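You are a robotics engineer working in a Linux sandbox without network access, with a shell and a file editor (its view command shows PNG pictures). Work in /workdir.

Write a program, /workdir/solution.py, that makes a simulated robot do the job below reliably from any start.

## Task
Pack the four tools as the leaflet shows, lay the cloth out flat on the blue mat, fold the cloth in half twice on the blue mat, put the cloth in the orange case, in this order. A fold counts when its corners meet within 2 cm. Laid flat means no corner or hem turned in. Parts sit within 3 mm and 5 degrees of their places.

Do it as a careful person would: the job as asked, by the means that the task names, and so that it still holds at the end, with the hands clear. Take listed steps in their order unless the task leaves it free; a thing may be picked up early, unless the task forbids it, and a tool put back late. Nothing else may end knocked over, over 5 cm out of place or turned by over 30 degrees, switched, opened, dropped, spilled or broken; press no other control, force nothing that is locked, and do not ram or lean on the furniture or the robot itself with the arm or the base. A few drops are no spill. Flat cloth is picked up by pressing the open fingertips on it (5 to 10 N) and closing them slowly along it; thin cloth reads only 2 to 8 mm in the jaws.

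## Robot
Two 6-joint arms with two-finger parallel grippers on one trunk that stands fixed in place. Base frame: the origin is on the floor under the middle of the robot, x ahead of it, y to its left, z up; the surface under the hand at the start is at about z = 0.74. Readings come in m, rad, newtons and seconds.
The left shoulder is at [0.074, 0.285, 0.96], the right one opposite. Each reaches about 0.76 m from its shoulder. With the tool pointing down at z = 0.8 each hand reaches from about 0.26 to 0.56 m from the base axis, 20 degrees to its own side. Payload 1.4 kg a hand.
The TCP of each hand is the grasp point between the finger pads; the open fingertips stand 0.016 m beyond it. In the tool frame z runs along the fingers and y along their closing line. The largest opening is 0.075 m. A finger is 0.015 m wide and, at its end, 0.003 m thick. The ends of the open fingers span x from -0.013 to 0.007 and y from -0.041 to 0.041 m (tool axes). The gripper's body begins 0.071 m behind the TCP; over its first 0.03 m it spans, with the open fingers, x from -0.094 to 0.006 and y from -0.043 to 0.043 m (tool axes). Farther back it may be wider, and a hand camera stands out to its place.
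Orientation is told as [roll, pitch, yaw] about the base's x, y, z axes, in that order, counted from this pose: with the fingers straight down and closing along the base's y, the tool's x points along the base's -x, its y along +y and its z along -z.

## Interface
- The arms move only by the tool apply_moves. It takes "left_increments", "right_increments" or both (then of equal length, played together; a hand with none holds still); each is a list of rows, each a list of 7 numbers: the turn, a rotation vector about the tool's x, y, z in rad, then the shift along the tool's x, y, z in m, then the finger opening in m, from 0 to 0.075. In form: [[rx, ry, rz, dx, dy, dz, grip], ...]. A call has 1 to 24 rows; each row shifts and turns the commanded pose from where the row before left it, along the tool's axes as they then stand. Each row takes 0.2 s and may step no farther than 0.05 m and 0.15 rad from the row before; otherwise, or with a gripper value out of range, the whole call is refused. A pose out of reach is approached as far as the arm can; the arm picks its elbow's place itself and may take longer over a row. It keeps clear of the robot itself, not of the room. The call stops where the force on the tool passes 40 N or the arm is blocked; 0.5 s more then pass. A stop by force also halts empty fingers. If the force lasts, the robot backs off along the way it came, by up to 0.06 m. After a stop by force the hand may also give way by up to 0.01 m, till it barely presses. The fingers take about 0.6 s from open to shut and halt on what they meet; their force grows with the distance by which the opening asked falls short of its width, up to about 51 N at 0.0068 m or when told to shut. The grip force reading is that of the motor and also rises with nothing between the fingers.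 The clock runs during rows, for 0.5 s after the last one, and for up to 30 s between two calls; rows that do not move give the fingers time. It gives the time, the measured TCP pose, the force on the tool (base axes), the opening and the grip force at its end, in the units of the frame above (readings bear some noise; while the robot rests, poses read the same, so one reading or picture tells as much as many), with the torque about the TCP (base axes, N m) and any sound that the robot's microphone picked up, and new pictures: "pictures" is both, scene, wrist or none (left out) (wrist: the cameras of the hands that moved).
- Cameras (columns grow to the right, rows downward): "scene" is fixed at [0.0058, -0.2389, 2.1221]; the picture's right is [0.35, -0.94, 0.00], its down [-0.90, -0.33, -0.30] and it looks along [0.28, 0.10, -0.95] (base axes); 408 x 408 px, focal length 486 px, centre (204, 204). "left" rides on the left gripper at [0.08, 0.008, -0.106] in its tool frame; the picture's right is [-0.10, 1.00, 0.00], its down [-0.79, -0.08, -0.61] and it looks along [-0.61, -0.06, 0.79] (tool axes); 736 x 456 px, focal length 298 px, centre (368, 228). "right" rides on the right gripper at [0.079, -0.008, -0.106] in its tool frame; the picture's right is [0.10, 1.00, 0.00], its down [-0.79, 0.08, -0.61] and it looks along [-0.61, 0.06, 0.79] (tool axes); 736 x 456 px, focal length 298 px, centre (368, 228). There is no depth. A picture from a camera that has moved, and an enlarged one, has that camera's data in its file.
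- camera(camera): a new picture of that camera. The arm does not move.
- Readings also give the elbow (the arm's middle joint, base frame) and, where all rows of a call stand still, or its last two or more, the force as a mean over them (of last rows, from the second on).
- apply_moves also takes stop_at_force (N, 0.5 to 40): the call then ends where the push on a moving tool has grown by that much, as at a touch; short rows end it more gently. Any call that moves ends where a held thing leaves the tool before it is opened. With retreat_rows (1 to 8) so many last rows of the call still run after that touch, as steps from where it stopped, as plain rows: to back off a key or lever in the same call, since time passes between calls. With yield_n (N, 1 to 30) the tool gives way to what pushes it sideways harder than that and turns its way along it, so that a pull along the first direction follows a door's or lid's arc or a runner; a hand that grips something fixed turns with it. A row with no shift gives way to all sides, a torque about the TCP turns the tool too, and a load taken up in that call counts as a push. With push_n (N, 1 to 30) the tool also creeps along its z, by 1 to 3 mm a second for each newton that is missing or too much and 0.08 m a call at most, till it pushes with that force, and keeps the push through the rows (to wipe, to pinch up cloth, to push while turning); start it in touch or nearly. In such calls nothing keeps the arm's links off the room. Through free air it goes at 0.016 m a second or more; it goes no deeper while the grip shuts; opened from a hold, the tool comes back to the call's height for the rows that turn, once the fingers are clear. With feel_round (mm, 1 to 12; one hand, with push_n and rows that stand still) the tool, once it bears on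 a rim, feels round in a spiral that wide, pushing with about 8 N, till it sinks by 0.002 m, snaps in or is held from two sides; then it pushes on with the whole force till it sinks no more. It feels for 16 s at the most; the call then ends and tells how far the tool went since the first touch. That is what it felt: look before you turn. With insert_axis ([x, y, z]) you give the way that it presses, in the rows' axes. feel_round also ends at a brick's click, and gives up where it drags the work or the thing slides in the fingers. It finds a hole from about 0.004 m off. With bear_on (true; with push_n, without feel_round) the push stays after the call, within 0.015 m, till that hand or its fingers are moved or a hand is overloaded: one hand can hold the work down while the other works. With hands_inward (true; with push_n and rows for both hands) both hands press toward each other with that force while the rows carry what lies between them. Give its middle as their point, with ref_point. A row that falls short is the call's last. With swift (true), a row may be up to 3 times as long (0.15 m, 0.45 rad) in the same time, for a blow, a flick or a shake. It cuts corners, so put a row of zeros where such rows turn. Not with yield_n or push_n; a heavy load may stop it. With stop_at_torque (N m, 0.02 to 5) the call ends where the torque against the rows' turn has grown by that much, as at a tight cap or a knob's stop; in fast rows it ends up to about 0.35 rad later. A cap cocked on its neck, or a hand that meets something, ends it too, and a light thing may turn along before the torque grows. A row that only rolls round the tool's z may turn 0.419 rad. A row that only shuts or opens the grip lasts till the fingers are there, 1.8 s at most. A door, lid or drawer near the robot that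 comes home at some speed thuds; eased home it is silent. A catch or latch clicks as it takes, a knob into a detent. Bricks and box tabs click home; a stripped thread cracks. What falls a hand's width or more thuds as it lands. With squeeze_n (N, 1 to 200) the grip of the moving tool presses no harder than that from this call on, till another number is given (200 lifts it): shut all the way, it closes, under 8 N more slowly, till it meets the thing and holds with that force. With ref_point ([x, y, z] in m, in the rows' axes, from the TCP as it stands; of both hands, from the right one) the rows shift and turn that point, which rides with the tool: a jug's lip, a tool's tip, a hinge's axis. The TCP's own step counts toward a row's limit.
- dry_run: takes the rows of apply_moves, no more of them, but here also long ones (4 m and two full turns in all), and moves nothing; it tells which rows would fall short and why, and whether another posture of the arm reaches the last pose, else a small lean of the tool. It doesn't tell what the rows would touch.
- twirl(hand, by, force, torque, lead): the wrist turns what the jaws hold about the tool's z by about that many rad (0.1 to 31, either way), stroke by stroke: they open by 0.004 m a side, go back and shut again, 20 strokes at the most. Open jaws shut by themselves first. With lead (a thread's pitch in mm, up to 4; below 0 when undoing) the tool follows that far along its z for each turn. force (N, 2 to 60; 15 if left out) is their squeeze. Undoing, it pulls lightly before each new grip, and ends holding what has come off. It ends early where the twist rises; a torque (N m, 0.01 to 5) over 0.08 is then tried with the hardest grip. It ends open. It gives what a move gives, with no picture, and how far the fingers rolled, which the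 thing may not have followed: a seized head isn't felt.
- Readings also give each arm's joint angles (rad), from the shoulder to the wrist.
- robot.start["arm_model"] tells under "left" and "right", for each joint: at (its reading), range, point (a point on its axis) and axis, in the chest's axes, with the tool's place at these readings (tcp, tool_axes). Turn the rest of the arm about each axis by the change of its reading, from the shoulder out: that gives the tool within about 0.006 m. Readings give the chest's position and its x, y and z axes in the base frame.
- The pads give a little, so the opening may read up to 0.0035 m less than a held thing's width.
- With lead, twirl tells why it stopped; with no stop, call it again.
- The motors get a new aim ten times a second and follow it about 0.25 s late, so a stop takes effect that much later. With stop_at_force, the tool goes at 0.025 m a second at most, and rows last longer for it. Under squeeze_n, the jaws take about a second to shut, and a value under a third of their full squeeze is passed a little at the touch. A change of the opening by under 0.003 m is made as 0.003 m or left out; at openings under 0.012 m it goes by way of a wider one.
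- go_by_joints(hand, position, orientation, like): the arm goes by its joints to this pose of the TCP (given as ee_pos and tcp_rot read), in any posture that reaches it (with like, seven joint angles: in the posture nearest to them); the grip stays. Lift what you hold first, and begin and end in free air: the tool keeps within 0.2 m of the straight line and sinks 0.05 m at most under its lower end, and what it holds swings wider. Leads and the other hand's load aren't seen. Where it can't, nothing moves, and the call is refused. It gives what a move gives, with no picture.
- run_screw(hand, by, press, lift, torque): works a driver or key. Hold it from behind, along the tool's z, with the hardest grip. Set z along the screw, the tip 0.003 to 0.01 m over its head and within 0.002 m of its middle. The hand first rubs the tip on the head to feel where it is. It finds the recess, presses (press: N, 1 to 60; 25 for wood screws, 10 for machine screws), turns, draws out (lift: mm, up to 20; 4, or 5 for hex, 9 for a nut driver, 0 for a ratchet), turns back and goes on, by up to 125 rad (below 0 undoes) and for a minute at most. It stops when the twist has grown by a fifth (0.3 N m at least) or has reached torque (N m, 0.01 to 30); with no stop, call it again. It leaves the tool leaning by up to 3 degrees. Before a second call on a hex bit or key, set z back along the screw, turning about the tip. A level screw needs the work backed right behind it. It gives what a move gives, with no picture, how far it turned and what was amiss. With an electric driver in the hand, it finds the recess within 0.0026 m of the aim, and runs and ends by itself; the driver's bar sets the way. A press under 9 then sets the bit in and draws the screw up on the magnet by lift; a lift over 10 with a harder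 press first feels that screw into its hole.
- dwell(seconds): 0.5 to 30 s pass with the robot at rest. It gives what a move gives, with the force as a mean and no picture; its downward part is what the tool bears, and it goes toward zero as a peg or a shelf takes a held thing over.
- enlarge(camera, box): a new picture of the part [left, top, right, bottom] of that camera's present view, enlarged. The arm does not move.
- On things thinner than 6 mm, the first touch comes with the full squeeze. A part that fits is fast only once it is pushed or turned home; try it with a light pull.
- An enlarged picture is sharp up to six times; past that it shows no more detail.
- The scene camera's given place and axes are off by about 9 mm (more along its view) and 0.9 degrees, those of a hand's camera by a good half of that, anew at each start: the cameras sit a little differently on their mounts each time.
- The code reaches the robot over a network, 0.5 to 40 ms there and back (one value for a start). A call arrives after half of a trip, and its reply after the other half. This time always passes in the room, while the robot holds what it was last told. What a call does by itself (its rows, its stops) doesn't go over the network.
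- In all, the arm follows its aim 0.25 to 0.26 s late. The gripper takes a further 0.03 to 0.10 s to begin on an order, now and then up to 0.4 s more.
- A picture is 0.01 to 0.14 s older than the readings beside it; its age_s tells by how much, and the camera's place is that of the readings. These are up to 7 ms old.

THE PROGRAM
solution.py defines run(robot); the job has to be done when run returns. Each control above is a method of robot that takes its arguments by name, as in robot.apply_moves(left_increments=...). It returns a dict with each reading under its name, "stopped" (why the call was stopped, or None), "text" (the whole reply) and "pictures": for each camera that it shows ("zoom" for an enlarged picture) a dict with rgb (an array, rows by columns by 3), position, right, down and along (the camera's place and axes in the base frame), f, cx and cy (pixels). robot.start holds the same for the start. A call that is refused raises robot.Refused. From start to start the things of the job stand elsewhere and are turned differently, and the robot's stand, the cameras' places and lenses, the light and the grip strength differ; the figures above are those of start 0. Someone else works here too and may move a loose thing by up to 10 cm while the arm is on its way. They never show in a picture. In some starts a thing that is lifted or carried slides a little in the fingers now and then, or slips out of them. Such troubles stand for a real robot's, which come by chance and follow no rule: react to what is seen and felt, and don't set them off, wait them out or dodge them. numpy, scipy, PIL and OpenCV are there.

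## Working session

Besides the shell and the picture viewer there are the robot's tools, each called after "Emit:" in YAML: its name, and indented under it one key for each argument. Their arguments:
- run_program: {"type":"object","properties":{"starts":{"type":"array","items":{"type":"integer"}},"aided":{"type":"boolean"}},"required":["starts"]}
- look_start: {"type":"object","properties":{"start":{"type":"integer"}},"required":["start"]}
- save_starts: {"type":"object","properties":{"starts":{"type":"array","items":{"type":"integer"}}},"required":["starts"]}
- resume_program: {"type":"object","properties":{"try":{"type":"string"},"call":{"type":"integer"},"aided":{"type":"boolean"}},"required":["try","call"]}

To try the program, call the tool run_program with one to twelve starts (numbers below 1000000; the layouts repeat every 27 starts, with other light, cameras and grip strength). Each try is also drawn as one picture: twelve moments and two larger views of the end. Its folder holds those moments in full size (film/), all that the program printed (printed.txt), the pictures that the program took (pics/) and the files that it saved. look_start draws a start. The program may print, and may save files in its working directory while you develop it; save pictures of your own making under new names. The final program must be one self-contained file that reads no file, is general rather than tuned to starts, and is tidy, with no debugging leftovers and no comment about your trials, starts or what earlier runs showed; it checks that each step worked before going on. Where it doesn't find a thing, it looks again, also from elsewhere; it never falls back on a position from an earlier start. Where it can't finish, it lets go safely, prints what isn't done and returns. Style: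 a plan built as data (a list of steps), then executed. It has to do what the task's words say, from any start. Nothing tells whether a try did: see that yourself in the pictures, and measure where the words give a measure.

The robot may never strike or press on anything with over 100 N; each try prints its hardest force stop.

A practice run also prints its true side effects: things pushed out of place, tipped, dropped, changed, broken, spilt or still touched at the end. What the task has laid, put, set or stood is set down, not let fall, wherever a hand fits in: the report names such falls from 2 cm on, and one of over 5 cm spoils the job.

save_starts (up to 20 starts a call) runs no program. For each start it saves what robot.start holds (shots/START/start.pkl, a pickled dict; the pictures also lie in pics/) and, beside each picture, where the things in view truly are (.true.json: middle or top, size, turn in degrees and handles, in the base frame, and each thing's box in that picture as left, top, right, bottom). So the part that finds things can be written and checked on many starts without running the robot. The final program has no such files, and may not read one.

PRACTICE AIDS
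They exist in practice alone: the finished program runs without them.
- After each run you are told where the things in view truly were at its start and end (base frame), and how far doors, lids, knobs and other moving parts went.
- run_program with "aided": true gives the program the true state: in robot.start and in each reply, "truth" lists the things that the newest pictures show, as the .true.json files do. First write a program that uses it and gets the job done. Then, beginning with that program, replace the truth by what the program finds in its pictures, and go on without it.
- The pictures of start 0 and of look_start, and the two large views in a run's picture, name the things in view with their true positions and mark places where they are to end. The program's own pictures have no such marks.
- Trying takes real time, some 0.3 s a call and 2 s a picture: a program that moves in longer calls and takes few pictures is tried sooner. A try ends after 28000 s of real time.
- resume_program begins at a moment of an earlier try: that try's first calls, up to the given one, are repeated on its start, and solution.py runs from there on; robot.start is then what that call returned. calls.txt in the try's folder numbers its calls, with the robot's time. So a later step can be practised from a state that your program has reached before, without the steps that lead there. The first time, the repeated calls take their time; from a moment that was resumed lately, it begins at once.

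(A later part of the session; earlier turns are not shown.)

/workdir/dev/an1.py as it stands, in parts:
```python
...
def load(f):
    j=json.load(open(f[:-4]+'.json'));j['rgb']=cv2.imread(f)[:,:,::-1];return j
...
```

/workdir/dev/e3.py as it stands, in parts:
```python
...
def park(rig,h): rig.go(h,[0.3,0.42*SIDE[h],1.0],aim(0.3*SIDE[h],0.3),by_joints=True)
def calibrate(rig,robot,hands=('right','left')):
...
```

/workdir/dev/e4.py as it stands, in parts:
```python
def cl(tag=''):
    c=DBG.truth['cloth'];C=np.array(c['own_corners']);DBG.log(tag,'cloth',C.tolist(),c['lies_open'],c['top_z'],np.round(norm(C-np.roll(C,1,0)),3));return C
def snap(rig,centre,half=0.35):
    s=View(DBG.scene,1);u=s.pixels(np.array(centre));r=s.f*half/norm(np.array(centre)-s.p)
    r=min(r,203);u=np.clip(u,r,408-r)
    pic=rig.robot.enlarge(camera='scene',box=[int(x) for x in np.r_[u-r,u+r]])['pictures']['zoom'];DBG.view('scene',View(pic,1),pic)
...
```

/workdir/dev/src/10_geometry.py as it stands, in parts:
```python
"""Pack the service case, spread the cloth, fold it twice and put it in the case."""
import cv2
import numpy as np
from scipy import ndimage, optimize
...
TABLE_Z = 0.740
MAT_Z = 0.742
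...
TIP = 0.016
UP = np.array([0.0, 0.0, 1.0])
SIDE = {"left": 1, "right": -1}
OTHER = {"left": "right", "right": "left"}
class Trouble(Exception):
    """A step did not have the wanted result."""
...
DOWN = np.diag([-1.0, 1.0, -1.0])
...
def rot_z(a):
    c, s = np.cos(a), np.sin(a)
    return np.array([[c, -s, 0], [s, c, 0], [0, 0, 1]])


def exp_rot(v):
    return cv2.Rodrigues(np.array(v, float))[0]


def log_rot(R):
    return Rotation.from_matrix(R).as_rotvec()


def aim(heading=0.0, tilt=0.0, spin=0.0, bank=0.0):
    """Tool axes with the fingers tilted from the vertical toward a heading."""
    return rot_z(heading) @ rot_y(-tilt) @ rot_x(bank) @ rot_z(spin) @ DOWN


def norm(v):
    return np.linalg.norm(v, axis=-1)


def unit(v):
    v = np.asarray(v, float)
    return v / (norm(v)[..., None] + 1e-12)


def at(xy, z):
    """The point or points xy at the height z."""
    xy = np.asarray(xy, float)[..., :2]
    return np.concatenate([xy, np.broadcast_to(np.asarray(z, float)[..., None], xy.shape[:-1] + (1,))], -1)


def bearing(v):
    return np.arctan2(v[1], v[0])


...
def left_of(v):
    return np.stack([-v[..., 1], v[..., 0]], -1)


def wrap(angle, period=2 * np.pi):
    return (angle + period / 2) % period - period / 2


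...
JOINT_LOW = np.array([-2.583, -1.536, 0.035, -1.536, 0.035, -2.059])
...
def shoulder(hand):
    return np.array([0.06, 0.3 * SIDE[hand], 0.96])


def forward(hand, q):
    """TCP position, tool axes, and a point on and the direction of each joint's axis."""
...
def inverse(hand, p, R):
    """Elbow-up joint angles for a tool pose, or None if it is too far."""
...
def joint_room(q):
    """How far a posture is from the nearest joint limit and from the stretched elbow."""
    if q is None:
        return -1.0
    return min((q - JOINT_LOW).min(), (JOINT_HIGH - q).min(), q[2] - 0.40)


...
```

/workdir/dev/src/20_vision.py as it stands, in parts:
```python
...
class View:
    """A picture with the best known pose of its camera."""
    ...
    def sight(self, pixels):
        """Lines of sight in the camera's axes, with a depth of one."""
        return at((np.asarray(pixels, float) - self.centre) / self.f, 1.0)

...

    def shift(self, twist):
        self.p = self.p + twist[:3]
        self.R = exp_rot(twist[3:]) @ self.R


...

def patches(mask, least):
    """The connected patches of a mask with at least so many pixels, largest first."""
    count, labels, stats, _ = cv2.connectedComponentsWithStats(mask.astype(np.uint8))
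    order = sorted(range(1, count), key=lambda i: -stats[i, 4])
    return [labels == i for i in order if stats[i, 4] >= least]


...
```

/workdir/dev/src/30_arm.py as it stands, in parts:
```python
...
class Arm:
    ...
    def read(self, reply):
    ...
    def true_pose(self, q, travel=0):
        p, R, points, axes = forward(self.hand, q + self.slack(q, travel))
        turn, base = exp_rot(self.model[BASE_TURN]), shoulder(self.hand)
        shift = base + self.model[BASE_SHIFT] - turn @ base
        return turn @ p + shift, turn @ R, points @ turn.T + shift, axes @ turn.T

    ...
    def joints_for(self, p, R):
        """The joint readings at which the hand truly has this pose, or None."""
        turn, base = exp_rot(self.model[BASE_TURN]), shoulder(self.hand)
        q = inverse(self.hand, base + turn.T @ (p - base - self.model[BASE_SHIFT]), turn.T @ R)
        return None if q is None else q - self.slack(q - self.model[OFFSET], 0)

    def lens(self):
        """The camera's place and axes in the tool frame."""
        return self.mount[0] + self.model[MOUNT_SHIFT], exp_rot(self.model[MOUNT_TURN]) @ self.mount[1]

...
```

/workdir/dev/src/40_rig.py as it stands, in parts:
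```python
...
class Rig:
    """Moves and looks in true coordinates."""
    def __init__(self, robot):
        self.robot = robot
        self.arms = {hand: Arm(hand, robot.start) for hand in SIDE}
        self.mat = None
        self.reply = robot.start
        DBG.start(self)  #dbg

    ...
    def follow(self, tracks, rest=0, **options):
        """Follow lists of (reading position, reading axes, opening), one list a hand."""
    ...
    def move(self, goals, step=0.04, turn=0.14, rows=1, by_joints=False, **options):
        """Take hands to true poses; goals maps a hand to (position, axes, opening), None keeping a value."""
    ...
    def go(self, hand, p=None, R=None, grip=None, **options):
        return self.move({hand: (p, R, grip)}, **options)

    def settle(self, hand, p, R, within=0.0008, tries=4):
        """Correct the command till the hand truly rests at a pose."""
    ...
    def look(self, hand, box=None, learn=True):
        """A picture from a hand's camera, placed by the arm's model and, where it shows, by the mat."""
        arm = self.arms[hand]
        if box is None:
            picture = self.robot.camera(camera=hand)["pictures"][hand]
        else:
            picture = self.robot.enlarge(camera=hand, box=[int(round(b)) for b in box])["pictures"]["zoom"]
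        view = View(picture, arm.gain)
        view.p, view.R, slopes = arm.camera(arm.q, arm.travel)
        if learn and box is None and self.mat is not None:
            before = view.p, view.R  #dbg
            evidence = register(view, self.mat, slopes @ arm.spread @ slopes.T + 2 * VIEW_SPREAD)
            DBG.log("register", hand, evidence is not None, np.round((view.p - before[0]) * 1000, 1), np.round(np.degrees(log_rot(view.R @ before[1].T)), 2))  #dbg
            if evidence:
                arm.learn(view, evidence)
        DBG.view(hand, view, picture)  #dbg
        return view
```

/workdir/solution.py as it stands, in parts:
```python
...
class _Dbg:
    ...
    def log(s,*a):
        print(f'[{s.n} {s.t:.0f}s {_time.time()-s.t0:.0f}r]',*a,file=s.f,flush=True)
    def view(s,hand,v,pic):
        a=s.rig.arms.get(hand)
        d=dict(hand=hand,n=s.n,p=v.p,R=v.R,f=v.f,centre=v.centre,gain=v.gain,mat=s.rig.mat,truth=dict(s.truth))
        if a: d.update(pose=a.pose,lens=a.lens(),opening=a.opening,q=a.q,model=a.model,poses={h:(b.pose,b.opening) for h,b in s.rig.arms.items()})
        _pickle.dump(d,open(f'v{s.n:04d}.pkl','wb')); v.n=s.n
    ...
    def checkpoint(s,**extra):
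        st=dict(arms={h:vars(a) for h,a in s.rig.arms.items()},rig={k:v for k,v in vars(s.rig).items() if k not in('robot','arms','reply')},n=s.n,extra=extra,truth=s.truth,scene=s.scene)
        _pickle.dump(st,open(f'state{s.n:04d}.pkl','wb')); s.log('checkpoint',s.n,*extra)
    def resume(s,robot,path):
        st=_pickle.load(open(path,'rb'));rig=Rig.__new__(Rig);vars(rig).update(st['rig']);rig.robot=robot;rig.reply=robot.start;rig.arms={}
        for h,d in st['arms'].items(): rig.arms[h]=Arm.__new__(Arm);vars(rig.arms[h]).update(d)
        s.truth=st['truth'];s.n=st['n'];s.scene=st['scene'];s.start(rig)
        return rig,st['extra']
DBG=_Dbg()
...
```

View /workdir/dev/m1.png

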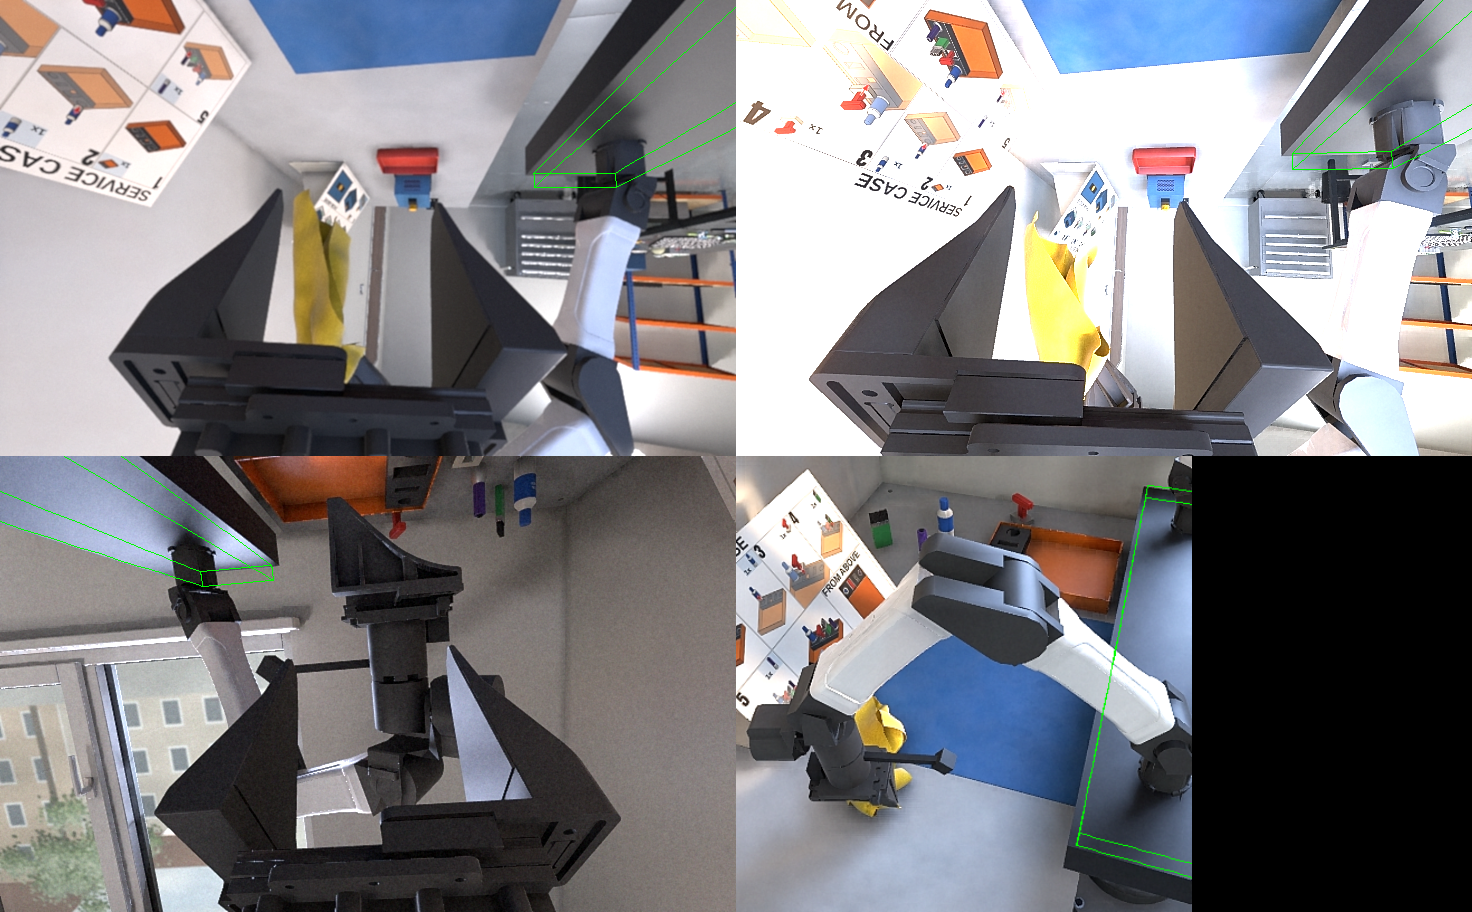

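```bash
cd /workdir/dev; cat > src/15_shapes.py <<'E'
# ------------------------------------------------------------------ shapes

def box(xs, ys, zs):
    return np.array([[x, y, z] for x in xs for y in ys for z in zs], float)


# Cross-sections of a finger: z, least x, greatest x, thickness.
FINGER = ((0.016, -0.007, 0.008, 0.003), (0.0, -0.013, 0.008, 0.006), (-0.02, -0.030, 0.008, 0.012),
          (-0.036, -0.055, 0.008, 0.019), (-0.048, -0.094, 0.008, 0.024), (-0.064, -0.094, 0.008, 0.028))
HAND_BODY = [box((-0.094, 0.004), (-0.045, 0.045), (-0.058, -0.075)),
             box((-0.090, 0.000), (-0.043, 0.043), (-0.075, -0.098)),
             box((-0.075, -0.013), (-0.031, 0.031), (-0.098, -0.200))]
HAND_CAMERA = [box((-0.020, 0.080), (-0.012, 0.012), (-0.115, -0.130)),
               box((0.070, 0.104), (-0.022, 0.022), (-0.103, -0.138))]
LATTICE = np.array([np.einsum("i,j,k->ijk", [1 - a, a], [1 - b, b], [1 - c, c]).ravel()
                    for a, b, c in box(np.linspace(0, 1, 4), (0, 0.5, 1), (0, 0.5, 1))])


def finger_solids(opening):
    solids = []
    for side in (-1, 1):
        rings = [box((low, high), (side * opening / 2, side * (opening / 2 + thick)), (z,))
                 for z, low, high, thick in FINGER]
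        solids += [np.stack(pair, 1).reshape(8, 3) for pair in zip(rings, rings[1:])]
    return solids


@functools.lru_cache(maxsize=None)
def hand_points(opening_mm):
    return np.vstack([LATTICE @ solid for solid in finger_solids(opening_mm / 1000) + HAND_BODY + HAND_CAMERA])


def link_balls(p, R, joints):
    """Centres and radii of balls that cover an arm from its shoulder to its fingertips."""
    hand = np.array([[0, 0, 0, 0.02], [-0.012, 0, -0.03, 0.035], [-0.02, 0, -0.07, 0.05], [-0.07, 0, -0.07, 0.05],
                     [-0.044, 0, -0.125, 0.04], [0.03, 0, -0.122, 0.02], [0.087, 0, -0.12, 0.028]])
    links = np.vstack([np.linspace(a, b, n) for a, b, n in zip(joints[1:4], joints[2:5], (6, 6, 2))])
    return np.vstack([hand[:, :3] @ R.T + p, links]), np.r_[hand[:, 3], [0.055] * len(links)]


class Block:
    """An upright obstacle: a box at pose (x, y, yaw), rounded by radius; its -x face may lean back."""

    def __init__(self, pose, half, top, bottom=TABLE_Z, radius=0.0, lean=0.0):
        self.pose, self.half, self.top, self.bottom = np.array(pose, float), np.array(half, float), top, bottom
        self.radius, self.lean = radius, lean

    def distance(self, points):
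        local = (points[..., :2] - self.pose[:2]) @ rot_z(self.pose[2])[:2, :2]
        z = points[..., 2]
        beyond = np.abs(local) - self.half
        if self.lean:
            face = (-self.half[0] - local[..., 0]) * np.cos(self.lean) + (z - self.bottom) * np.sin(self.lean)
            beyond[..., 0] = np.maximum(beyond[..., 0], face)
        flat = norm(np.maximum(beyond, 0)) + np.minimum(beyond.max(-1), 0) - self.radius
        rise = np.maximum(z - self.top, self.bottom - z)
        return np.hypot(np.maximum(flat, 0), np.maximum(rise, 0)) + np.minimum(np.maximum(flat, rise), 0)


E
python - <<'E'
import re
p='/workdir/dev/src/10_geometry.py';s=open(p).read()
s=s.replace("import cv2\n","import functools\n\nimport cv2\n",1);open(p,'w').write(s)
p='/workdir/dev/src/20_vision.py';s=open(p).read()
s=s.replace('''    def shift(self, twist):''','''    def shadow(self, solids):
        """The mask of the pixels that convex solids cover."""
        mask = np.zeros(self.size[::-1], np.uint8)
        for solid in solids:
            depth = (solid - self.p) @ self.R[:, 2] - 0.005
            front, back = np.flatnonzero(depth > 0), np.flatnonzero(depth <= 0)
            cuts = [solid[i] + (solid[j] - solid[i]) * depth[i] / (depth[i] - depth[j]) for i in front for j in back]
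            if len(front):
                corners = np.clip(self.pixels(np.vstack([solid[front]] + cuts)), -3e4, 3e4)
                cv2.fillConvexPoly(mask, cv2.convexHull(np.round(corners).astype(np.int32)), 1)
        return mask > 0

    def shift(self, twist):''')
s=s.replace('''def patches(mask''','''def grown(mask, pixels):
    """A mask grown by so many pixels, or shrunk if they are below zero."""
    size = 2 * int(round(abs(pixels))) + 1
    disc = cv2.getStructuringElement(cv2.MORPH_ELLIPSE, (size, size))
    return (cv2.dilate if pixels > 0 else cv2.erode)(mask.astype(np.uint8), disc) > 0


def patches(mask''')
open(p,'w').write(s)
p='/workdir/dev/src/30_arm.py';s=open(p).read()
s=s.replace('''    def lens(self):''','''    def balls(self, q=None):
        return link_balls(*self.true_pose(self.q if q is None else q)[:3])

    def solids(self, with_camera):
        p, R = self.pose
        return [s @ R.T + p for s in finger_solids(self.opening) + HAND_BODY + HAND_CAMERA * with_camera]

    def lens(self):''')
open(p,'w').write(s)
p='/workdir/dev/src/40_rig.py';s=open(p).read()
s=s.replace('''        self.mat = None
''','''        self.mat = None
        self.blocks = {"platform": Block((0, 0, 0), (0.155, 0.47), 0.865, 0.79)}
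''')
s=s.replace('''        view.p, view.R, slopes = arm.camera(arm.q, arm.travel)
''','''        view.p, view.R, slopes = arm.camera(arm.q, arm.travel)
        other = self.arms[OTHER[hand]]
        links = [centre + box(*[(-radius, radius)] * 3) * 0.8 for centre, radius in zip(*other.balls())][7:]
        view.blocked = grown(view.shadow(arm.solids(False) + other.solids(True) + links), view.f / 45)
''')
s+='''    def room(self, hand, q, opening, skip=(), other_q=None):
        """The least gap between an arm in a posture and the things around it, the table apart."""
        p, R, joints, _ = self.arms[hand].true_pose(q)
        centres, radii = link_balls(p, R, joints)
        points = np.vstack([hand_points(int(round(opening * 1000))) @ R.T + p, centres[10:]])
        margins = np.r_[np.zeros(len(points) - len(radii[10:])), radii[10:]]
        gaps = [(block.distance(points) - margins).min() for name, block in self.blocks.items() if name not in skip]
        if OTHER[hand] not in skip:
            others, other_radii = self.arms[OTHER[hand]].balls(other_q)
            gaps.append((norm(centres[:, None] - others) - radii[:, None] - other_radii).min())
        return min(gaps)

    def fits(self, hand, p, R, opening=None, gap=0.01, slack=0.06, **options):
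        """The joint readings for a true pose if it is well within reach and clear of things, else None."""
        arm = self.arms[hand]
        q = arm.joints_for(np.asarray(p, float), R)
        if joint_room(q) < slack or self.room(hand, q, arm.grip if opening is None else opening, **options) < gap:
            return None
        return q

    def viewpoint(self, hand, points, distances, upright=1.0, away_from=(), lowest=0.84, count=4000):
        """A tool pose from which the hand's camera sees points well, from other directions than the given eyes."""
        arm = self.arms[hand]
        points = np.asarray(points, float)
        middle = points.mean(0)
        lens_p, lens_R = arm.lens()
        draw = np.random.default_rng(len(away_from)).uniform
        heading = bearing(middle - shoulder(hand)) + draw(-1.0, 1.0, count)
        angles = np.c_[heading, -draw(-0.5, 1.2, count), draw(-1.3, 1.3, count) * draw(0, 1, count)]
        axes = Rotation.from_euler("ZYZ", angles).as_matrix() @ DOWN
        camera = View({"rgb": np.zeros((456, 736, 3)), "f": 297.6, "cx": 368, "cy": 228, "position": lens_p,
                       **dict(zip(("right", "down", "along"), lens_R.T))}, 1.0)
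        camera.blocked = grown(camera.shadow(finger_solids(arm.grip) + HAND_BODY), 12)
        spot = lens_p + unit(camera.sight(draw((200, 30), (536, 260), (count, 2))) @ lens_R.T) * draw(
            *distances, (count, 1))
        tcp = middle - np.einsum("nij,nj->ni", axes, spot)
        eyes = tcp + axes @ lens_p
        pixels = camera.pixels(np.einsum("nji,nmj->nmi", axes, points - tcp[:, None]))
        seen = camera.free(pixels) & ((pixels > 12) & (pixels < camera.size - 12)).all(-1)
        rays = unit(points - eyes[:, None])
        for centre, radius in zip(*self.arms[OTHER[hand]].balls()):
            depth = np.einsum("nmi,ni->nm", rays, centre - eyes)
            seen &= (norm(centre - eyes)[:, None] ** 2 - depth ** 2 > radius ** 2) | (depth < 0)
        score = (4 * seen.mean(1) + upright * -rays[..., 2].mean(1) - 0.5 * norm(eyes - middle) / distances[1]
                 - 0.3 * norm(tcp - arm.pose[0]) - 0.1 * np.abs(angles[:, 2]))
        for eye in away_from:
            score += 2 * np.minimum(norm(unit(eyes - middle) - unit(eye - middle)), 0.5)
        for i in np.argsort(-score):
            if tcp[i, 2] > lowest and self.fits(hand, tcp[i], axes[i], gap=0.03) is not None:
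                DBG.log("viewpoint", hand, np.round(tcp[i], 2), np.round(angles[i], 2), seen[i].mean())  #dbg
                return tcp[i], axes[i]
        raise Trouble("no place to look from")

    def travel(self, hand, p, R, grip=None, gap=0.015, **options):
        """Take a hand through free air to a true pose, by a way that keeps clear of things."""
        arm = self.arms[hand]
        start, goal = inverse(hand, *arm.command), arm.joints_for(np.asarray(p, float), R)
        if joint_room(goal) < 0:
            raise Trouble("a pose is out of the %s arm's reach" % hand)
        start = arm.q if start is None else start
        opening = max(arm.grip, grip or 0)

        def free(q):
            return min(self.room(hand, q, opening), arm.true_pose(q)[0][2] - TABLE_Z - 0.02)

        def way(stops):
            postures = np.vstack([np.linspace(a, b, 2 + int(np.abs(b - a).max() / 0.07))[1:]
                                  for a, b in zip(stops, stops[1:])])
            return postures, min(map(free, postures))

        def raised(q, by):
            tcp, axes = arm.true_pose(q)[:2]
            for back in np.linspace(0, 0.8, 9):
                side = at(left_of(unit((tcp - shoulder(hand))[:2])), 0.0)
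                high = arm.joints_for(tcp + by * UP, exp_rot(-back * side) @ axes)
                if joint_room(high) > 0:
                    return high
            return q + [0, -4 * by, 0, 0, 0, 0] if q[1] - 4 * by > JOINT_LOW[1] else q

        need = min(gap, free(start) - 0.003, free(goal) - 0.003)
        best = way([start, goal])
        for by in (0.04, 0.08, 0.13, 0.2):
            up, over = raised(start, by), raised(goal, by)
            for stops in ([start, up, goal], [start, over, goal], [start, up, over, goal]):
                if best[1] < need:
                    best = max(best, way(stops), key=lambda found: found[1])
        DBG.log("travel", hand, len(best[0]), round(best[1], 3), round(need, 3))  #dbg
        if best[1] < min(need, 0):
            raise Trouble("no clear way for the %s arm" % hand)
        fine = np.vstack([np.linspace(a, b, 5)[1:] for a, b in zip(np.vstack([start, best[0]]), best[0])])
        poses = [forward(hand, q)[:2] for q in fine]
        track, last = [], arm.command
        for pose, following in zip(poses, poses[1:] + [None]):
            if not following or norm(following[0] - last[0]) > 0.045 or norm(log_rot(last[1].T @ following[1])) > 0.145:
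                track.append((*pose, arm.grip if grip is None else grip))
                last = pose
        return self.follow({hand: track}, **options)

    def survey(self, hand, points, distances, **options):
        self.travel(hand, *self.viewpoint(hand, points, distances, **options), rest=1)
        return self.look(hand)


'''
s=s.replace("        return view\n\n\n    def room","        return view\n\n    def room")
open(p,'w').write(s)
E
cat > e5.py <<'E'
def blocks(rig):
    T=DBG.truth;l=T['case leaflet'];rig.blocks['leaflet']=Block([*l['centre'][:2],np.radians(l['yaw']+90)],(0.0965,0.21),1.005,lean=0.4)
    rig.blocks['case']=Block([*T['service case']['centre'][:2],0],(0.143,0.106),0.776)
def grasp_pose(rig,h,tip,out,w,**k):
    """out: wanted bearing of the wide side"""
    hd=bearing(tip-shoulder(h));c=[]
    for t in np.arange(0,1.0,0.08):
        for d in np.arange(-3.14,3.14,0.157):
            c.append((3*t+min(abs(d),2.0)+abs(np.sin(d))*0.5+2*t*abs(np.sin(out+d-hd)),t,d))
    for _,t,d in sorted(c):
        R=aim(out+d,t*np.sign(np.cos(out+d-hd)));p=tip-R@[0,0,TIP]
        if rig.fits(h,p,R,w,**k) is not None and rig.fits(h,p+[0,0,0.06],R,w,**k) is not None: return p,R
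    raise Trouble('no grasp')
def pinch2(rig,h,xy,out,w=0.028,z=MAT_Z,push=7,**k):
    p,R=grasp_pose(rig,h,at(xy,z),out,w,**k);a=rig.arms[h]
    rig.travel(h,p+[0,0,0.06],R,w)
    rig.go(h,p+[0,0,0.008],R,step=0.02);rig.settle(h,p+[0,0,0.008],R,0.002,1);f0=a.force
    rig.go(h,rows=5,push_n=push);DBG.log('pressed',np.round((a.pose[0]-p)*1000,1),a.force-f0,np.round(R[:,0],2))
    rig.go(h,grip=0,rows=6,push_n=push,rest=2);DBG.log('shut',np.round((a.pose[0]-p)*1000,1),a.force-f0,a.opening)
    rig.go(h,p+[0,0,0.04],R,0,step=0.02);DBG.log('lifted',a.opening,np.round(a.pose[0],3));cl()
    return R
def carry(rig,goals,**k):
    g={}
    for h,(p,hd) in goals.items():
        p=np.array(p);b=bearing(p-shoulder(h))
        for t in np.arange(0,1.6,0.05):
            R=aim(b,t,0 if hd is None else np.clip(wrap(hd-b),-1.9,1.9))
            if joint_room(rig.arms[h].joints_for(p,R))>0.08: break
        g[h]=(p,R,None)
    rig.move(g,**k)
def grid(c,hx,hy,z=MAT_Z): return box(np.linspace(c[0]-hx,c[0]+hx,5),np.linspace(c[1]-hy,c[1]+hy,5),(z,))
def run(robot):
    rig=Rig(robot);calibrate(rig,robot,('right','left'));T=DBG.truth;m=rig.mat;mid=np.array([m[0],m[1]+0.1,0.85]);blocks(rig)
    DBG.checkpoint()
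    C=cl();c=np.array(T['cloth']['centre'])
    v=rig.survey('left',grid(c,0.13,0.13),(0.25,0.45));rig.survey('left',grid(c,0.13,0.13),(0.25,0.45),away_from=[v.p])
    k=np.argmax(norm(C[:,:2]-c[:2])-2*C[:,2]);DBG.log('corner',k)
    pinch2(rig,'left',C[k,:2]+0.016*unit(c[:2]-C[k,:2]),bearing(C[k]-c),z=TABLE_Z);rig.look('left')
    carry(rig,{'left':([0.38,0.35,1.02],None)});carry(rig,{'left':([0.42,m[1]+0.12,1.2],None)},rest=3);cl('hang')
    H=box((0.37,0.47),(m[1]+0.07,m[1]+0.17),(0.85,1.0,1.15));rig.blocks['cloth']=Block([0.42,m[1]+0.12,0],(0,0),1.2,radius=0.08)
    v=rig.survey('right',H,(0.3,0.5),upright=0);rig.survey('right',H,(0.3,0.5),upright=0,away_from=[v.p]);park(rig,'right');del rig.blocks['cloth']
    carry(rig,{'left':([m[0],m[1]-0.1,1.15],None)})
    for y,z in((0,1.03),(0.15,0.88),(0.3,0.775)): carry(rig,{'left':([m[0],m[1]+y,z],1.57 if z<1 else None)},step=0.03)
    C=cl('laid');snap(rig,mid)
    G=grid([m[0],m[1]+0.07],0.12,0.18)
    v=rig.survey('right',G,(0.3,0.5));rig.survey('right',G,(0.3,0.5),away_from=[v.p])
    DBG.checkpoint(k=k)
    j=max([(k+1)%4,(k+3)%4],key=lambda j:abs(C[j,0]-m[0])+C[j,2]);DBG.log('second',j)
    c=np.array(T['cloth']['centre']);b=unit(unit(C[k,:2]-C[j,:2])+unit(C[(k+2)%4,:2]-C[j,:2])+0.5*unit(c[:2]-C[j,:2]))
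    pinch2(rig,'right',C[j,:2]+0.016*b,bearing(-b));rig.look('right')
    carry(rig,{'left':([m[0],m[1]+0.2,0.95],None),'right':([m[0],m[1]-0.02,0.95],None)})
    carry(rig,{'left':([m[0]+0.13,m[1]+0.12,1.12],None),'right':([m[0]+0.13,m[1]-0.12,1.12],None)},rest=3);cl('two');snap(rig,[m[0]+0.13,m[1],0.95])
    for w in(0.13,0.14,0.15):
        carry(rig,{'left':([m[0]+0.13,m[1]+w,1.12],None),'right':([m[0]+0.13,m[1]-w,1.12],None)},rest=1);DBG.log(w,[(a.force,a.opening,np.round(a.pose[0],3)) for a in rig.arms.values()]);cl()
    rig.look('left');rig.look('right');snap(rig,[m[0]+0.13,m[1],0.95]);DBG.checkpoint(k=k,j=j)
    for x,z in((0.15,1.06),(0.05,0.93),(-0.05,0.83),(-0.13,0.765)):
        carry(rig,{'left':([m[0]+x,m[1]+0.14,z],None),'right':([m[0]+x,m[1]-0.14,z],None)},step=0.03);cl()
    rig.move({h:(None,None,0.025) for h in SIDE},rest=3)
    rig.move({h:(a.pose[0]+[0,0,0.06],a.pose[1],None) for h,a in rig.arms.items()});cl('released')
    park(rig,'left');rig.survey('right',grid(m,0.17,0.17),(0.3,0.55));snap(rig,mid);DBG.checkpoint()
E
python build.py e3.py e4.py e5.py; cat > t4.py <<'E'
import pickle,time,os
os.chdir('/tmp')
exec(open('/workdir/solution.py').read())
class R:
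    start=pickle.load(open('/workdir/shots/16/start.pkl','rb'));Refused=Exception
rig,_=DBG.resume(R(),'/workdir/runs/009_start16/state0029.pkl');rig.blocks={"platform": Block((0, 0, 0), (0.155, 0.47), 0.865, 0.79)};blocks(rig)
rig.follow=lambda tr,**k: print([len(x) for x in tr.values()])
m=rig.mat
for h,G,d,k in (('left',grid([0.4,0.35],0.13,0.13),(0.25,0.45),{}),('right',grid(m,0.17,0.17),(0.3,0.55),{}),('right',box((0.37,0.47),(m[1]+0.07,m[1]+0.17),(0.85,1.0,1.15)),(0.3,0.5),dict(upright=0))):
    t=time.time();P=rig.viewpoint(h,G,d,**k);print(time.time()-t);rig.travel(h,*P);print(time.time()-t)
t=time.time();print(grasp_pose(rig,'left',np.array([0.3,0.4,0.74]),2.5,0.03),time.time()-t)
print(open('dbg.txt').read())
E
python t4.py
```

```text
0.08538126945495605
[2]
0.09708619117736816
0.060019731521606445
[14]
0.09242653846740723
0.039362430572509766
[15]
0.06045866012573242
(array([0.3  , 0.4  , 0.756]), array([[ 0.80114362, -0.59847214,  0.        ],
       [-0.59847214, -0.80114362,  0.        ],
       [ 0.        ,  0.        , -1.        ]])) 0.003164052963256836
[29 0s 0r] viewpoint left [0.25 0.37 0.99] [ 0.19 -0.33 -0.05] 0.96
[29 0s 0r] travel left 4 0.138 0.015
[29 0s 0r] viewpoint right [ 0.4  -0.29  0.95] [ 1.43 -0.75  0.03] 1.0
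[29 0s 0r] travel right 22 0.155 0.015
[29 0s 0r] viewpoint right [ 0.37 -0.11  1.01] [ 1.16 -1.16  0.19] 1.0
[29 0s 0r] travel right 15 0.159 0.015
```

Emit:
run_program:
  starts: [2,3,9,16,21,23]
  aided: true

```text
start 2: the program crashed; ended at 0 s after 1 calls; force stops 0; side effects: none; picture: runs/010_start2/film.png
truly, at the start (base frame, m): screen spray middle [0.632, -0.193, 0.793], turned 69.0 degrees; module puller middle [0.444, -0.443, 0.772], turned 116.0 degrees; dusting brush middle [0.7, -0.346, 0.785], turned -54.0 degrees; pocket torch middle [0.633, -0.304, 0.782], turned 54.0 degrees; cloth middle [0.461, 0.434, 0.763], its own corners [[0.353, 0.464, 0.741], [0.417, 0.401, 0.74], [0.546, 0.362, 0.741], [0.45, 0.505, 0.741]], 22% lying open; blue mat top [0.41, 0.06, 0.742], turned -90.0 degrees; orange case top [0.338, -0.275, 0.744], turned -90.0 degrees; service case middle [0.375, -0.275, 0.758], turned -90.0 degrees; brush holder middle [0.57, -0.245, 0.749], turned -90.0 degrees
truly, at the end (base frame, m): screen spray middle [0.632, -0.193, 0.793], turned 69.0 degrees; module puller middle [0.444, -0.443, 0.772], turned 116.0 degrees; dusting brush middle [0.7, -0.346, 0.785], turned -54.0 degrees; pocket torch middle [0.633, -0.304, 0.782], turned 54.0 degrees; cloth middle [0.461, 0.434, 0.763], its own corners [[0.353, 0.464, 0.741], [0.417, 0.401, 0.74], [0.546, 0.362, 0.741], [0.45, 0.505, 0.741]], 22% lying open; blue mat top [0.41, 0.06, 0.742], turned -90.0 degrees; orange case top [0.338, -0.275, 0.744], turned -90.0 degrees; service case middle [0.375, -0.275, 0.758], turned -90.0 degrees; brush holder middle [0.57, -0.245, 0.749], turned -90.0 degrees
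Traceback (most recent call last):
  File "solution.py", line 871, in run
    rig=Rig(robot);calibrate(rig,robot,('right','left'));T=DBG.truth;m=rig.mat;mid=np.array([m[0],m[1]+0.1,0.85]);blocks(rig)
                   ~~~~~~~~~^^^^^^^^^^^^^^^^^^^^^^^^^^^^
  File "solution.py", line 798, in calibrate
    for h in SIDE: rig.look(h)
                   ~~~~~~~~^^^
  File "solution.py", line 678, in look
    links = [centre + box(*[(-radius, radius)] * 3) * 0.8 for centre, radius in zip(*other.balls())][7:]
                      ~~~^^^^^^^^^^^^^^^^^^^^^^^^^^
TypeError: 'NoneType' object is not callable

start 3: the program crashed; ended at 0 s after 1 calls; force stops 0; side effects: none; picture: runs/010_start3/film.png
truly, at the start (base frame, m): screen spray middle [0.679, -0.375, 0.793], turned 37.0 degrees; module puller middle [0.414, -0.425, 0.772], turned -51.0 degrees; dusting brush middle [0.527, -0.386, 0.785], turned 127.0 degrees; pocket torch middle [0.65, -0.131, 0.782], turned -123.0 degrees; cloth middle [0.403, 0.462, 0.76], its own corners [[0.29, 0.493, 0.741], [0.358, 0.43, 0.741], [0.481, 0.432, 0.741], [0.425, 0.594, 0.751]], 25% lying open; blue mat top [0.36, 0.11, 0.742], turned -90.0 degrees; orange case top [0.288, -0.225, 0.744], turned -90.0 degrees; service case middle [0.325, -0.225, 0.758], turned -90.0 degrees; brush holder middle [0.52, -0.195, 0.749], turned -90.0 degrees
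truly, at the end (base frame, m): screen spray middle [0.679, -0.375, 0.793], turned 37.0 degrees; module puller middle [0.414, -0.425, 0.772], turned -51.0 degrees; dusting brush middle [0.527, -0.386, 0.785], turned 127.0 degrees; pocket torch middle [0.65, -0.131, 0.782], turned -123.0 degrees; cloth middle [0.403, 0.462, 0.76], its own corners [[0.29, 0.493, 0.741], [0.358, 0.43, 0.741], [0.481, 0.432, 0.741], [0.425, 0.594, 0.751]], 25% lying open; blue mat top [0.36, 0.11, 0.742], turned -90.0 degrees; orange case top [0.288, -0.225, 0.744], turned -90.0 degrees; service case middle [0.325, -0.225, 0.758], turned -90.0 degrees; brush holder middle [0.52, -0.195, 0.749], turned -90.0 degrees
Traceback (most recent call last):
  File "solution.py", line 871, in run
    rig=Rig(robot);calibrate(rig,robot,('right','left'));T=DBG.truth;m=rig.mat;mid=np.array([m[0],m[1]+0.1,0.85]);blocks(rig)
                   ~~~~~~~~~^^^^^^^^^^^^^^^^^^^^^^^^^^^^
  File "solution.py", line 798, in calibrate
    for h in SIDE: rig.look(h)
                   ~~~~~~~~^^^
  File "solution.py", line 678, in look
    links = [centre + box(*[(-radius, radius)] * 3) * 0.8 for centre, radius in zip(*other.balls())][7:]
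                      ~~~^^^^^^^^^^^^^^^^^^^^^^^^^^
TypeError: 'NoneType' object is not callable

start 9: the program crashed; ended at 0 s after 1 calls; force stops 0; side effects: none; picture: runs/010_start9/film.png
truly, at the start (base frame, m): screen spray middle [0.583, -0.278, 0.793], turned 96.0 degrees; module puller middle [0.432, -0.398, 0.772], turned -124.0 degrees; dusting brush middle [0.714, -0.212, 0.785], turned -136.0 degrees; pocket torch middle [0.6, -0.183, 0.782], turned 84.0 degrees; cloth middle [0.366, 0.474, 0.759], its own corners [[0.238, 0.457, 0.745], [0.308, 0.434, 0.741], [0.449, 0.408, 0.741], [0.386, 0.531, 0.763]], 28% lying open; blue mat top [0.36, 0.11, 0.742], turned -90.0 degrees; orange case top [0.288, -0.225, 0.744], turned -90.0 degrees; service case middle [0.325, -0.225, 0.758], turned -90.0 degrees; brush holder middle [0.52, -0.195, 0.749], turned -90.0 degrees; case leaflet middle [0.701, 0.152, 0.873], turned -91.0 degrees
truly, at the end (base frame, m): screen spray middle [0.583, -0.278, 0.793], turned 96.0 degrees; module puller middle [0.432, -0.398, 0.772], turned -124.0 degrees; dusting brush middle [0.714, -0.212, 0.785], turned -136.0 degrees; pocket torch middle [0.6, -0.183, 0.782], turned 84.0 degrees; cloth middle [0.366, 0.474, 0.759], its own corners [[0.238, 0.457, 0.745], [0.308, 0.434, 0.741], [0.449, 0.408, 0.741], [0.386, 0.531, 0.763]], 28% lying open; blue mat top [0.36, 0.11, 0.742], turned -90.0 degrees; orange case top [0.288, -0.225, 0.744], turned -90.0 degrees; service case middle [0.325, -0.225, 0.758], turned -90.0 degrees; brush holder middle [0.52, -0.195, 0.749], turned -90.0 degrees; case leaflet middle [0.701, 0.152, 0.873], turned -91.0 degrees
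Traceback (most recent call last):
  File "solution.py", line 871, in run
    rig=Rig(robot);calibrate(rig,robot,('right','left'));T=DBG.truth;m=rig.mat;mid=np.array([m[0],m[1]+0.1,0.85]);blocks(rig)
                   ~~~~~~~~~^^^^^^^^^^^^^^^^^^^^^^^^^^^^
  File "solution.py", line 798, in calibrate
    for h in SIDE: rig.look(h)
                   ~~~~~~~~^^^
  File "solution.py", line 678, in look
    links = [centre + box(*[(-radius, radius)] * 3) * 0.8 for centre, radius in zip(*other.balls())][7:]
                      ~~~^^^^^^^^^^^^^^^^^^^^^^^^^^
TypeError: 'NoneType' object is not callable

start 16: the program crashed; ended at 0 s after 1 calls; force stops 0; side effects: none; picture: runs/010_start16/film.png
truly, at the start (base frame, m): screen spray middle [0.737, -0.293, 0.793], turned 53.0 degrees; module puller middle [0.635, -0.436, 0.772], turned -113.0 degrees; dusting brush middle [0.446, -0.508, 0.785], turned 60.0 degrees; pocket torch middle [0.631, -0.22, 0.782], turned 152.0 degrees; cloth middle [0.391, 0.344, 0.758], its own corners [[0.288, 0.414, 0.746], [0.319, 0.346, 0.742], [0.405, 0.233, 0.744], [0.478, 0.361, 0.78]], 26% lying open; blue mat top [0.41, 0.01, 0.742], turned -90.0 degrees; orange case top [0.338, -0.325, 0.744], turned -90.0 degrees; service case middle [0.375, -0.325, 0.758], turned -90.0 degrees; brush holder middle [0.57, -0.295, 0.749], turned -90.0 degrees
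truly, at the end (base frame, m): screen spray middle [0.737, -0.293, 0.793], turned 53.0 degrees; module puller middle [0.635, -0.436, 0.772], turned -113.0 degrees; dusting brush middle [0.446, -0.508, 0.785], turned 60.0 degrees; pocket torch middle [0.631, -0.22, 0.782], turned 152.0 degrees; cloth middle [0.391, 0.344, 0.758], its own corners [[0.288, 0.414, 0.746], [0.319, 0.346, 0.742], [0.405, 0.233, 0.744], [0.478, 0.361, 0.78]], 26% lying open; blue mat top [0.41, 0.01, 0.742], turned -90.0 degrees; orange case top [0.338, -0.325, 0.744], turned -90.0 degrees; service case middle [0.375, -0.325, 0.758], turned -90.0 degrees; brush holder middle [0.57, -0.295, 0.749], turned -90.0 degrees
Traceback (most recent call last):
  File "solution.py", line 871, in run
    rig=Rig(robot);calibrate(rig,robot,('right','left'));T=DBG.truth;m=rig.mat;mid=np.array([m[0],m[1]+0.1,0.85]);blocks(rig)
                   ~~~~~~~~~^^^^^^^^^^^^^^^^^^^^^^^^^^^^
  File "solution.py", line 798, in calibrate
    for h in SIDE: rig.look(h)
                   ~~~~~~~~^^^
  File "solution.py", line 678, in look
    links = [centre + box(*[(-radius, radius)] * 3) * 0.8 for centre, radius in zip(*other.balls())][7:]
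                      ~~~^^^^^^^^^^^^^^^^^^^^^^^^^^
TypeError: 'NoneType' object is not callable

start 21: the program crashed; ended at 0 s after 1 calls; force stops 0; side effects: none; picture: runs/010_start21/film.png
truly, at the start (base frame, m): screen spray middle [0.677, -0.191, 0.793], turned -82.0 degrees; module puller middle [0.771, -0.362, 0.772], turned -9.0 degrees; dusting brush middle [0.511, -0.464, 0.785], turned 25.0 degrees; pocket torch middle [0.724, -0.267, 0.782], turned -36.0 degrees; cloth middle [0.405, 0.409, 0.759], its own corners [[0.278, 0.442, 0.745], [0.349, 0.39, 0.741], [0.469, 0.353, 0.741], [0.425, 0.484, 0.752]], 26% lying open; blue mat top [0.46, 0.06, 0.742], turned -90.0 degrees; orange case top [0.388, -0.275, 0.744], turned -90.0 degrees; service case middle [0.425, -0.275, 0.758], turned -90.0 degrees; brush holder middle [0.62, -0.245, 0.749], turned -90.0 degrees
truly, at the end (base frame, m): screen spray middle [0.677, -0.191, 0.793], turned -82.0 degrees; module puller middle [0.771, -0.362, 0.772], turned -9.0 degrees; dusting brush middle [0.511, -0.464, 0.785], turned 25.0 degrees; pocket torch middle [0.724, -0.267, 0.782], turned -36.0 degrees; cloth middle [0.405, 0.409, 0.759], its own corners [[0.278, 0.442, 0.745], [0.349, 0.39, 0.741], [0.469, 0.353, 0.741], [0.425, 0.484, 0.752]], 26% lying open; blue mat top [0.46, 0.06, 0.742], turned -90.0 degrees; orange case top [0.388, -0.275, 0.744], turned -90.0 degrees; service case middle [0.425, -0.275, 0.758], turned -90.0 degrees; brush holder middle [0.62, -0.245, 0.749], turned -90.0 degrees
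Traceback (most recent call last):
  File "solution.py", line 871, in run
    rig=Rig(robot);calibrate(rig,robot,('right','left'));T=DBG.truth;m=rig.mat;mid=np.array([m[0],m[1]+0.1,0.85]);blocks(rig)
                   ~~~~~~~~~^^^^^^^^^^^^^^^^^^^^^^^^^^^^
  File "solution.py", line 798, in calibrate
    for h in SIDE: rig.look(h)
                   ~~~~~~~~^^^
  File "solution.py", line 678, in look
    links = [centre + box(*[(-radius, radius)] * 3) * 0.8 for centre, radius in zip(*other.balls())][7:]
                      ~~~^^^^^^^^^^^^^^^^^^^^^^^^^^
TypeError: 'NoneType' object is not callable

start 23: the program crashed; ended at 0 s after 1 calls; force stops 0; side effects: none; picture: runs/010_start23/film.png
truly, at the start (base frame, m): screen spray middle [0.633, -0.362, 0.793], turned 127.0 degrees; module puller middle [0.416, -0.48, 0.772], turned -17.0 degrees; dusting brush middle [0.629, -0.458, 0.785], turned 120.0 degrees; pocket torch middle [0.555, -0.366, 0.782], turned 77.0 degrees; cloth middle [0.424, 0.349, 0.757], its own corners [[0.296, 0.376, 0.742], [0.36, 0.335, 0.741], [0.488, 0.299, 0.741], [0.553, 0.45, 0.741]], 32% lying open; blue mat top [0.36, 0.01, 0.742], turned -90.0 degrees; orange case top [0.288, -0.325, 0.744], turned -90.0 degrees; service case middle [0.325, -0.325, 0.758], turned -90.0 degrees; brush holder middle [0.52, -0.295, 0.749], turned -90.0 degrees
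truly, at the end (base frame, m): screen spray middle [0.633, -0.362, 0.793], turned 127.0 degrees; module puller middle [0.416, -0.48, 0.772], turned -17.0 degrees; dusting brush middle [0.629, -0.458, 0.785], turned 120.0 degrees; pocket torch middle [0.555, -0.366, 0.782], turned 77.0 degrees; cloth middle [0.424, 0.349, 0.757], its own corners [[0.296, 0.376, 0.742], [0.36, 0.335, 0.741], [0.488, 0.299, 0.741], [0.553, 0.45, 0.741]], 32% lying open; blue mat top [0.36, 0.01, 0.742], turned -90.0 degrees; orange case top [0.288, -0.325, 0.744], turned -90.0 degrees; service case middle [0.325, -0.325, 0.758], turned -90.0 degrees; brush holder middle [0.52, -0.295, 0.749], turned -90.0 degrees
Traceback (most recent call last):
  File "solution.py", line 871, in run
    rig=Rig(robot);calibrate(rig,robot,('right','left'));T=DBG.truth;m=rig.mat;mid=np.array([m[0],m[1]+0.1,0.85]);blocks(rig)
                   ~~~~~~~~~^^^^^^^^^^^^^^^^^^^^^^^^^^^^
  File "solution.py", line 798, in calibrate
    for h in SIDE: rig.look(h)
                   ~~~~~~~~^^^
  File "solution.py", line 678, in look
    links = [centre + box(*[(-radius, radius)] * 3) * 0.8 for centre, radius in zip(*other.balls())][7:]
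                      ~~~^^^^^^^^^^^^^^^^^^^^^^^^^^
TypeError: 'NoneType' object is not callable
```

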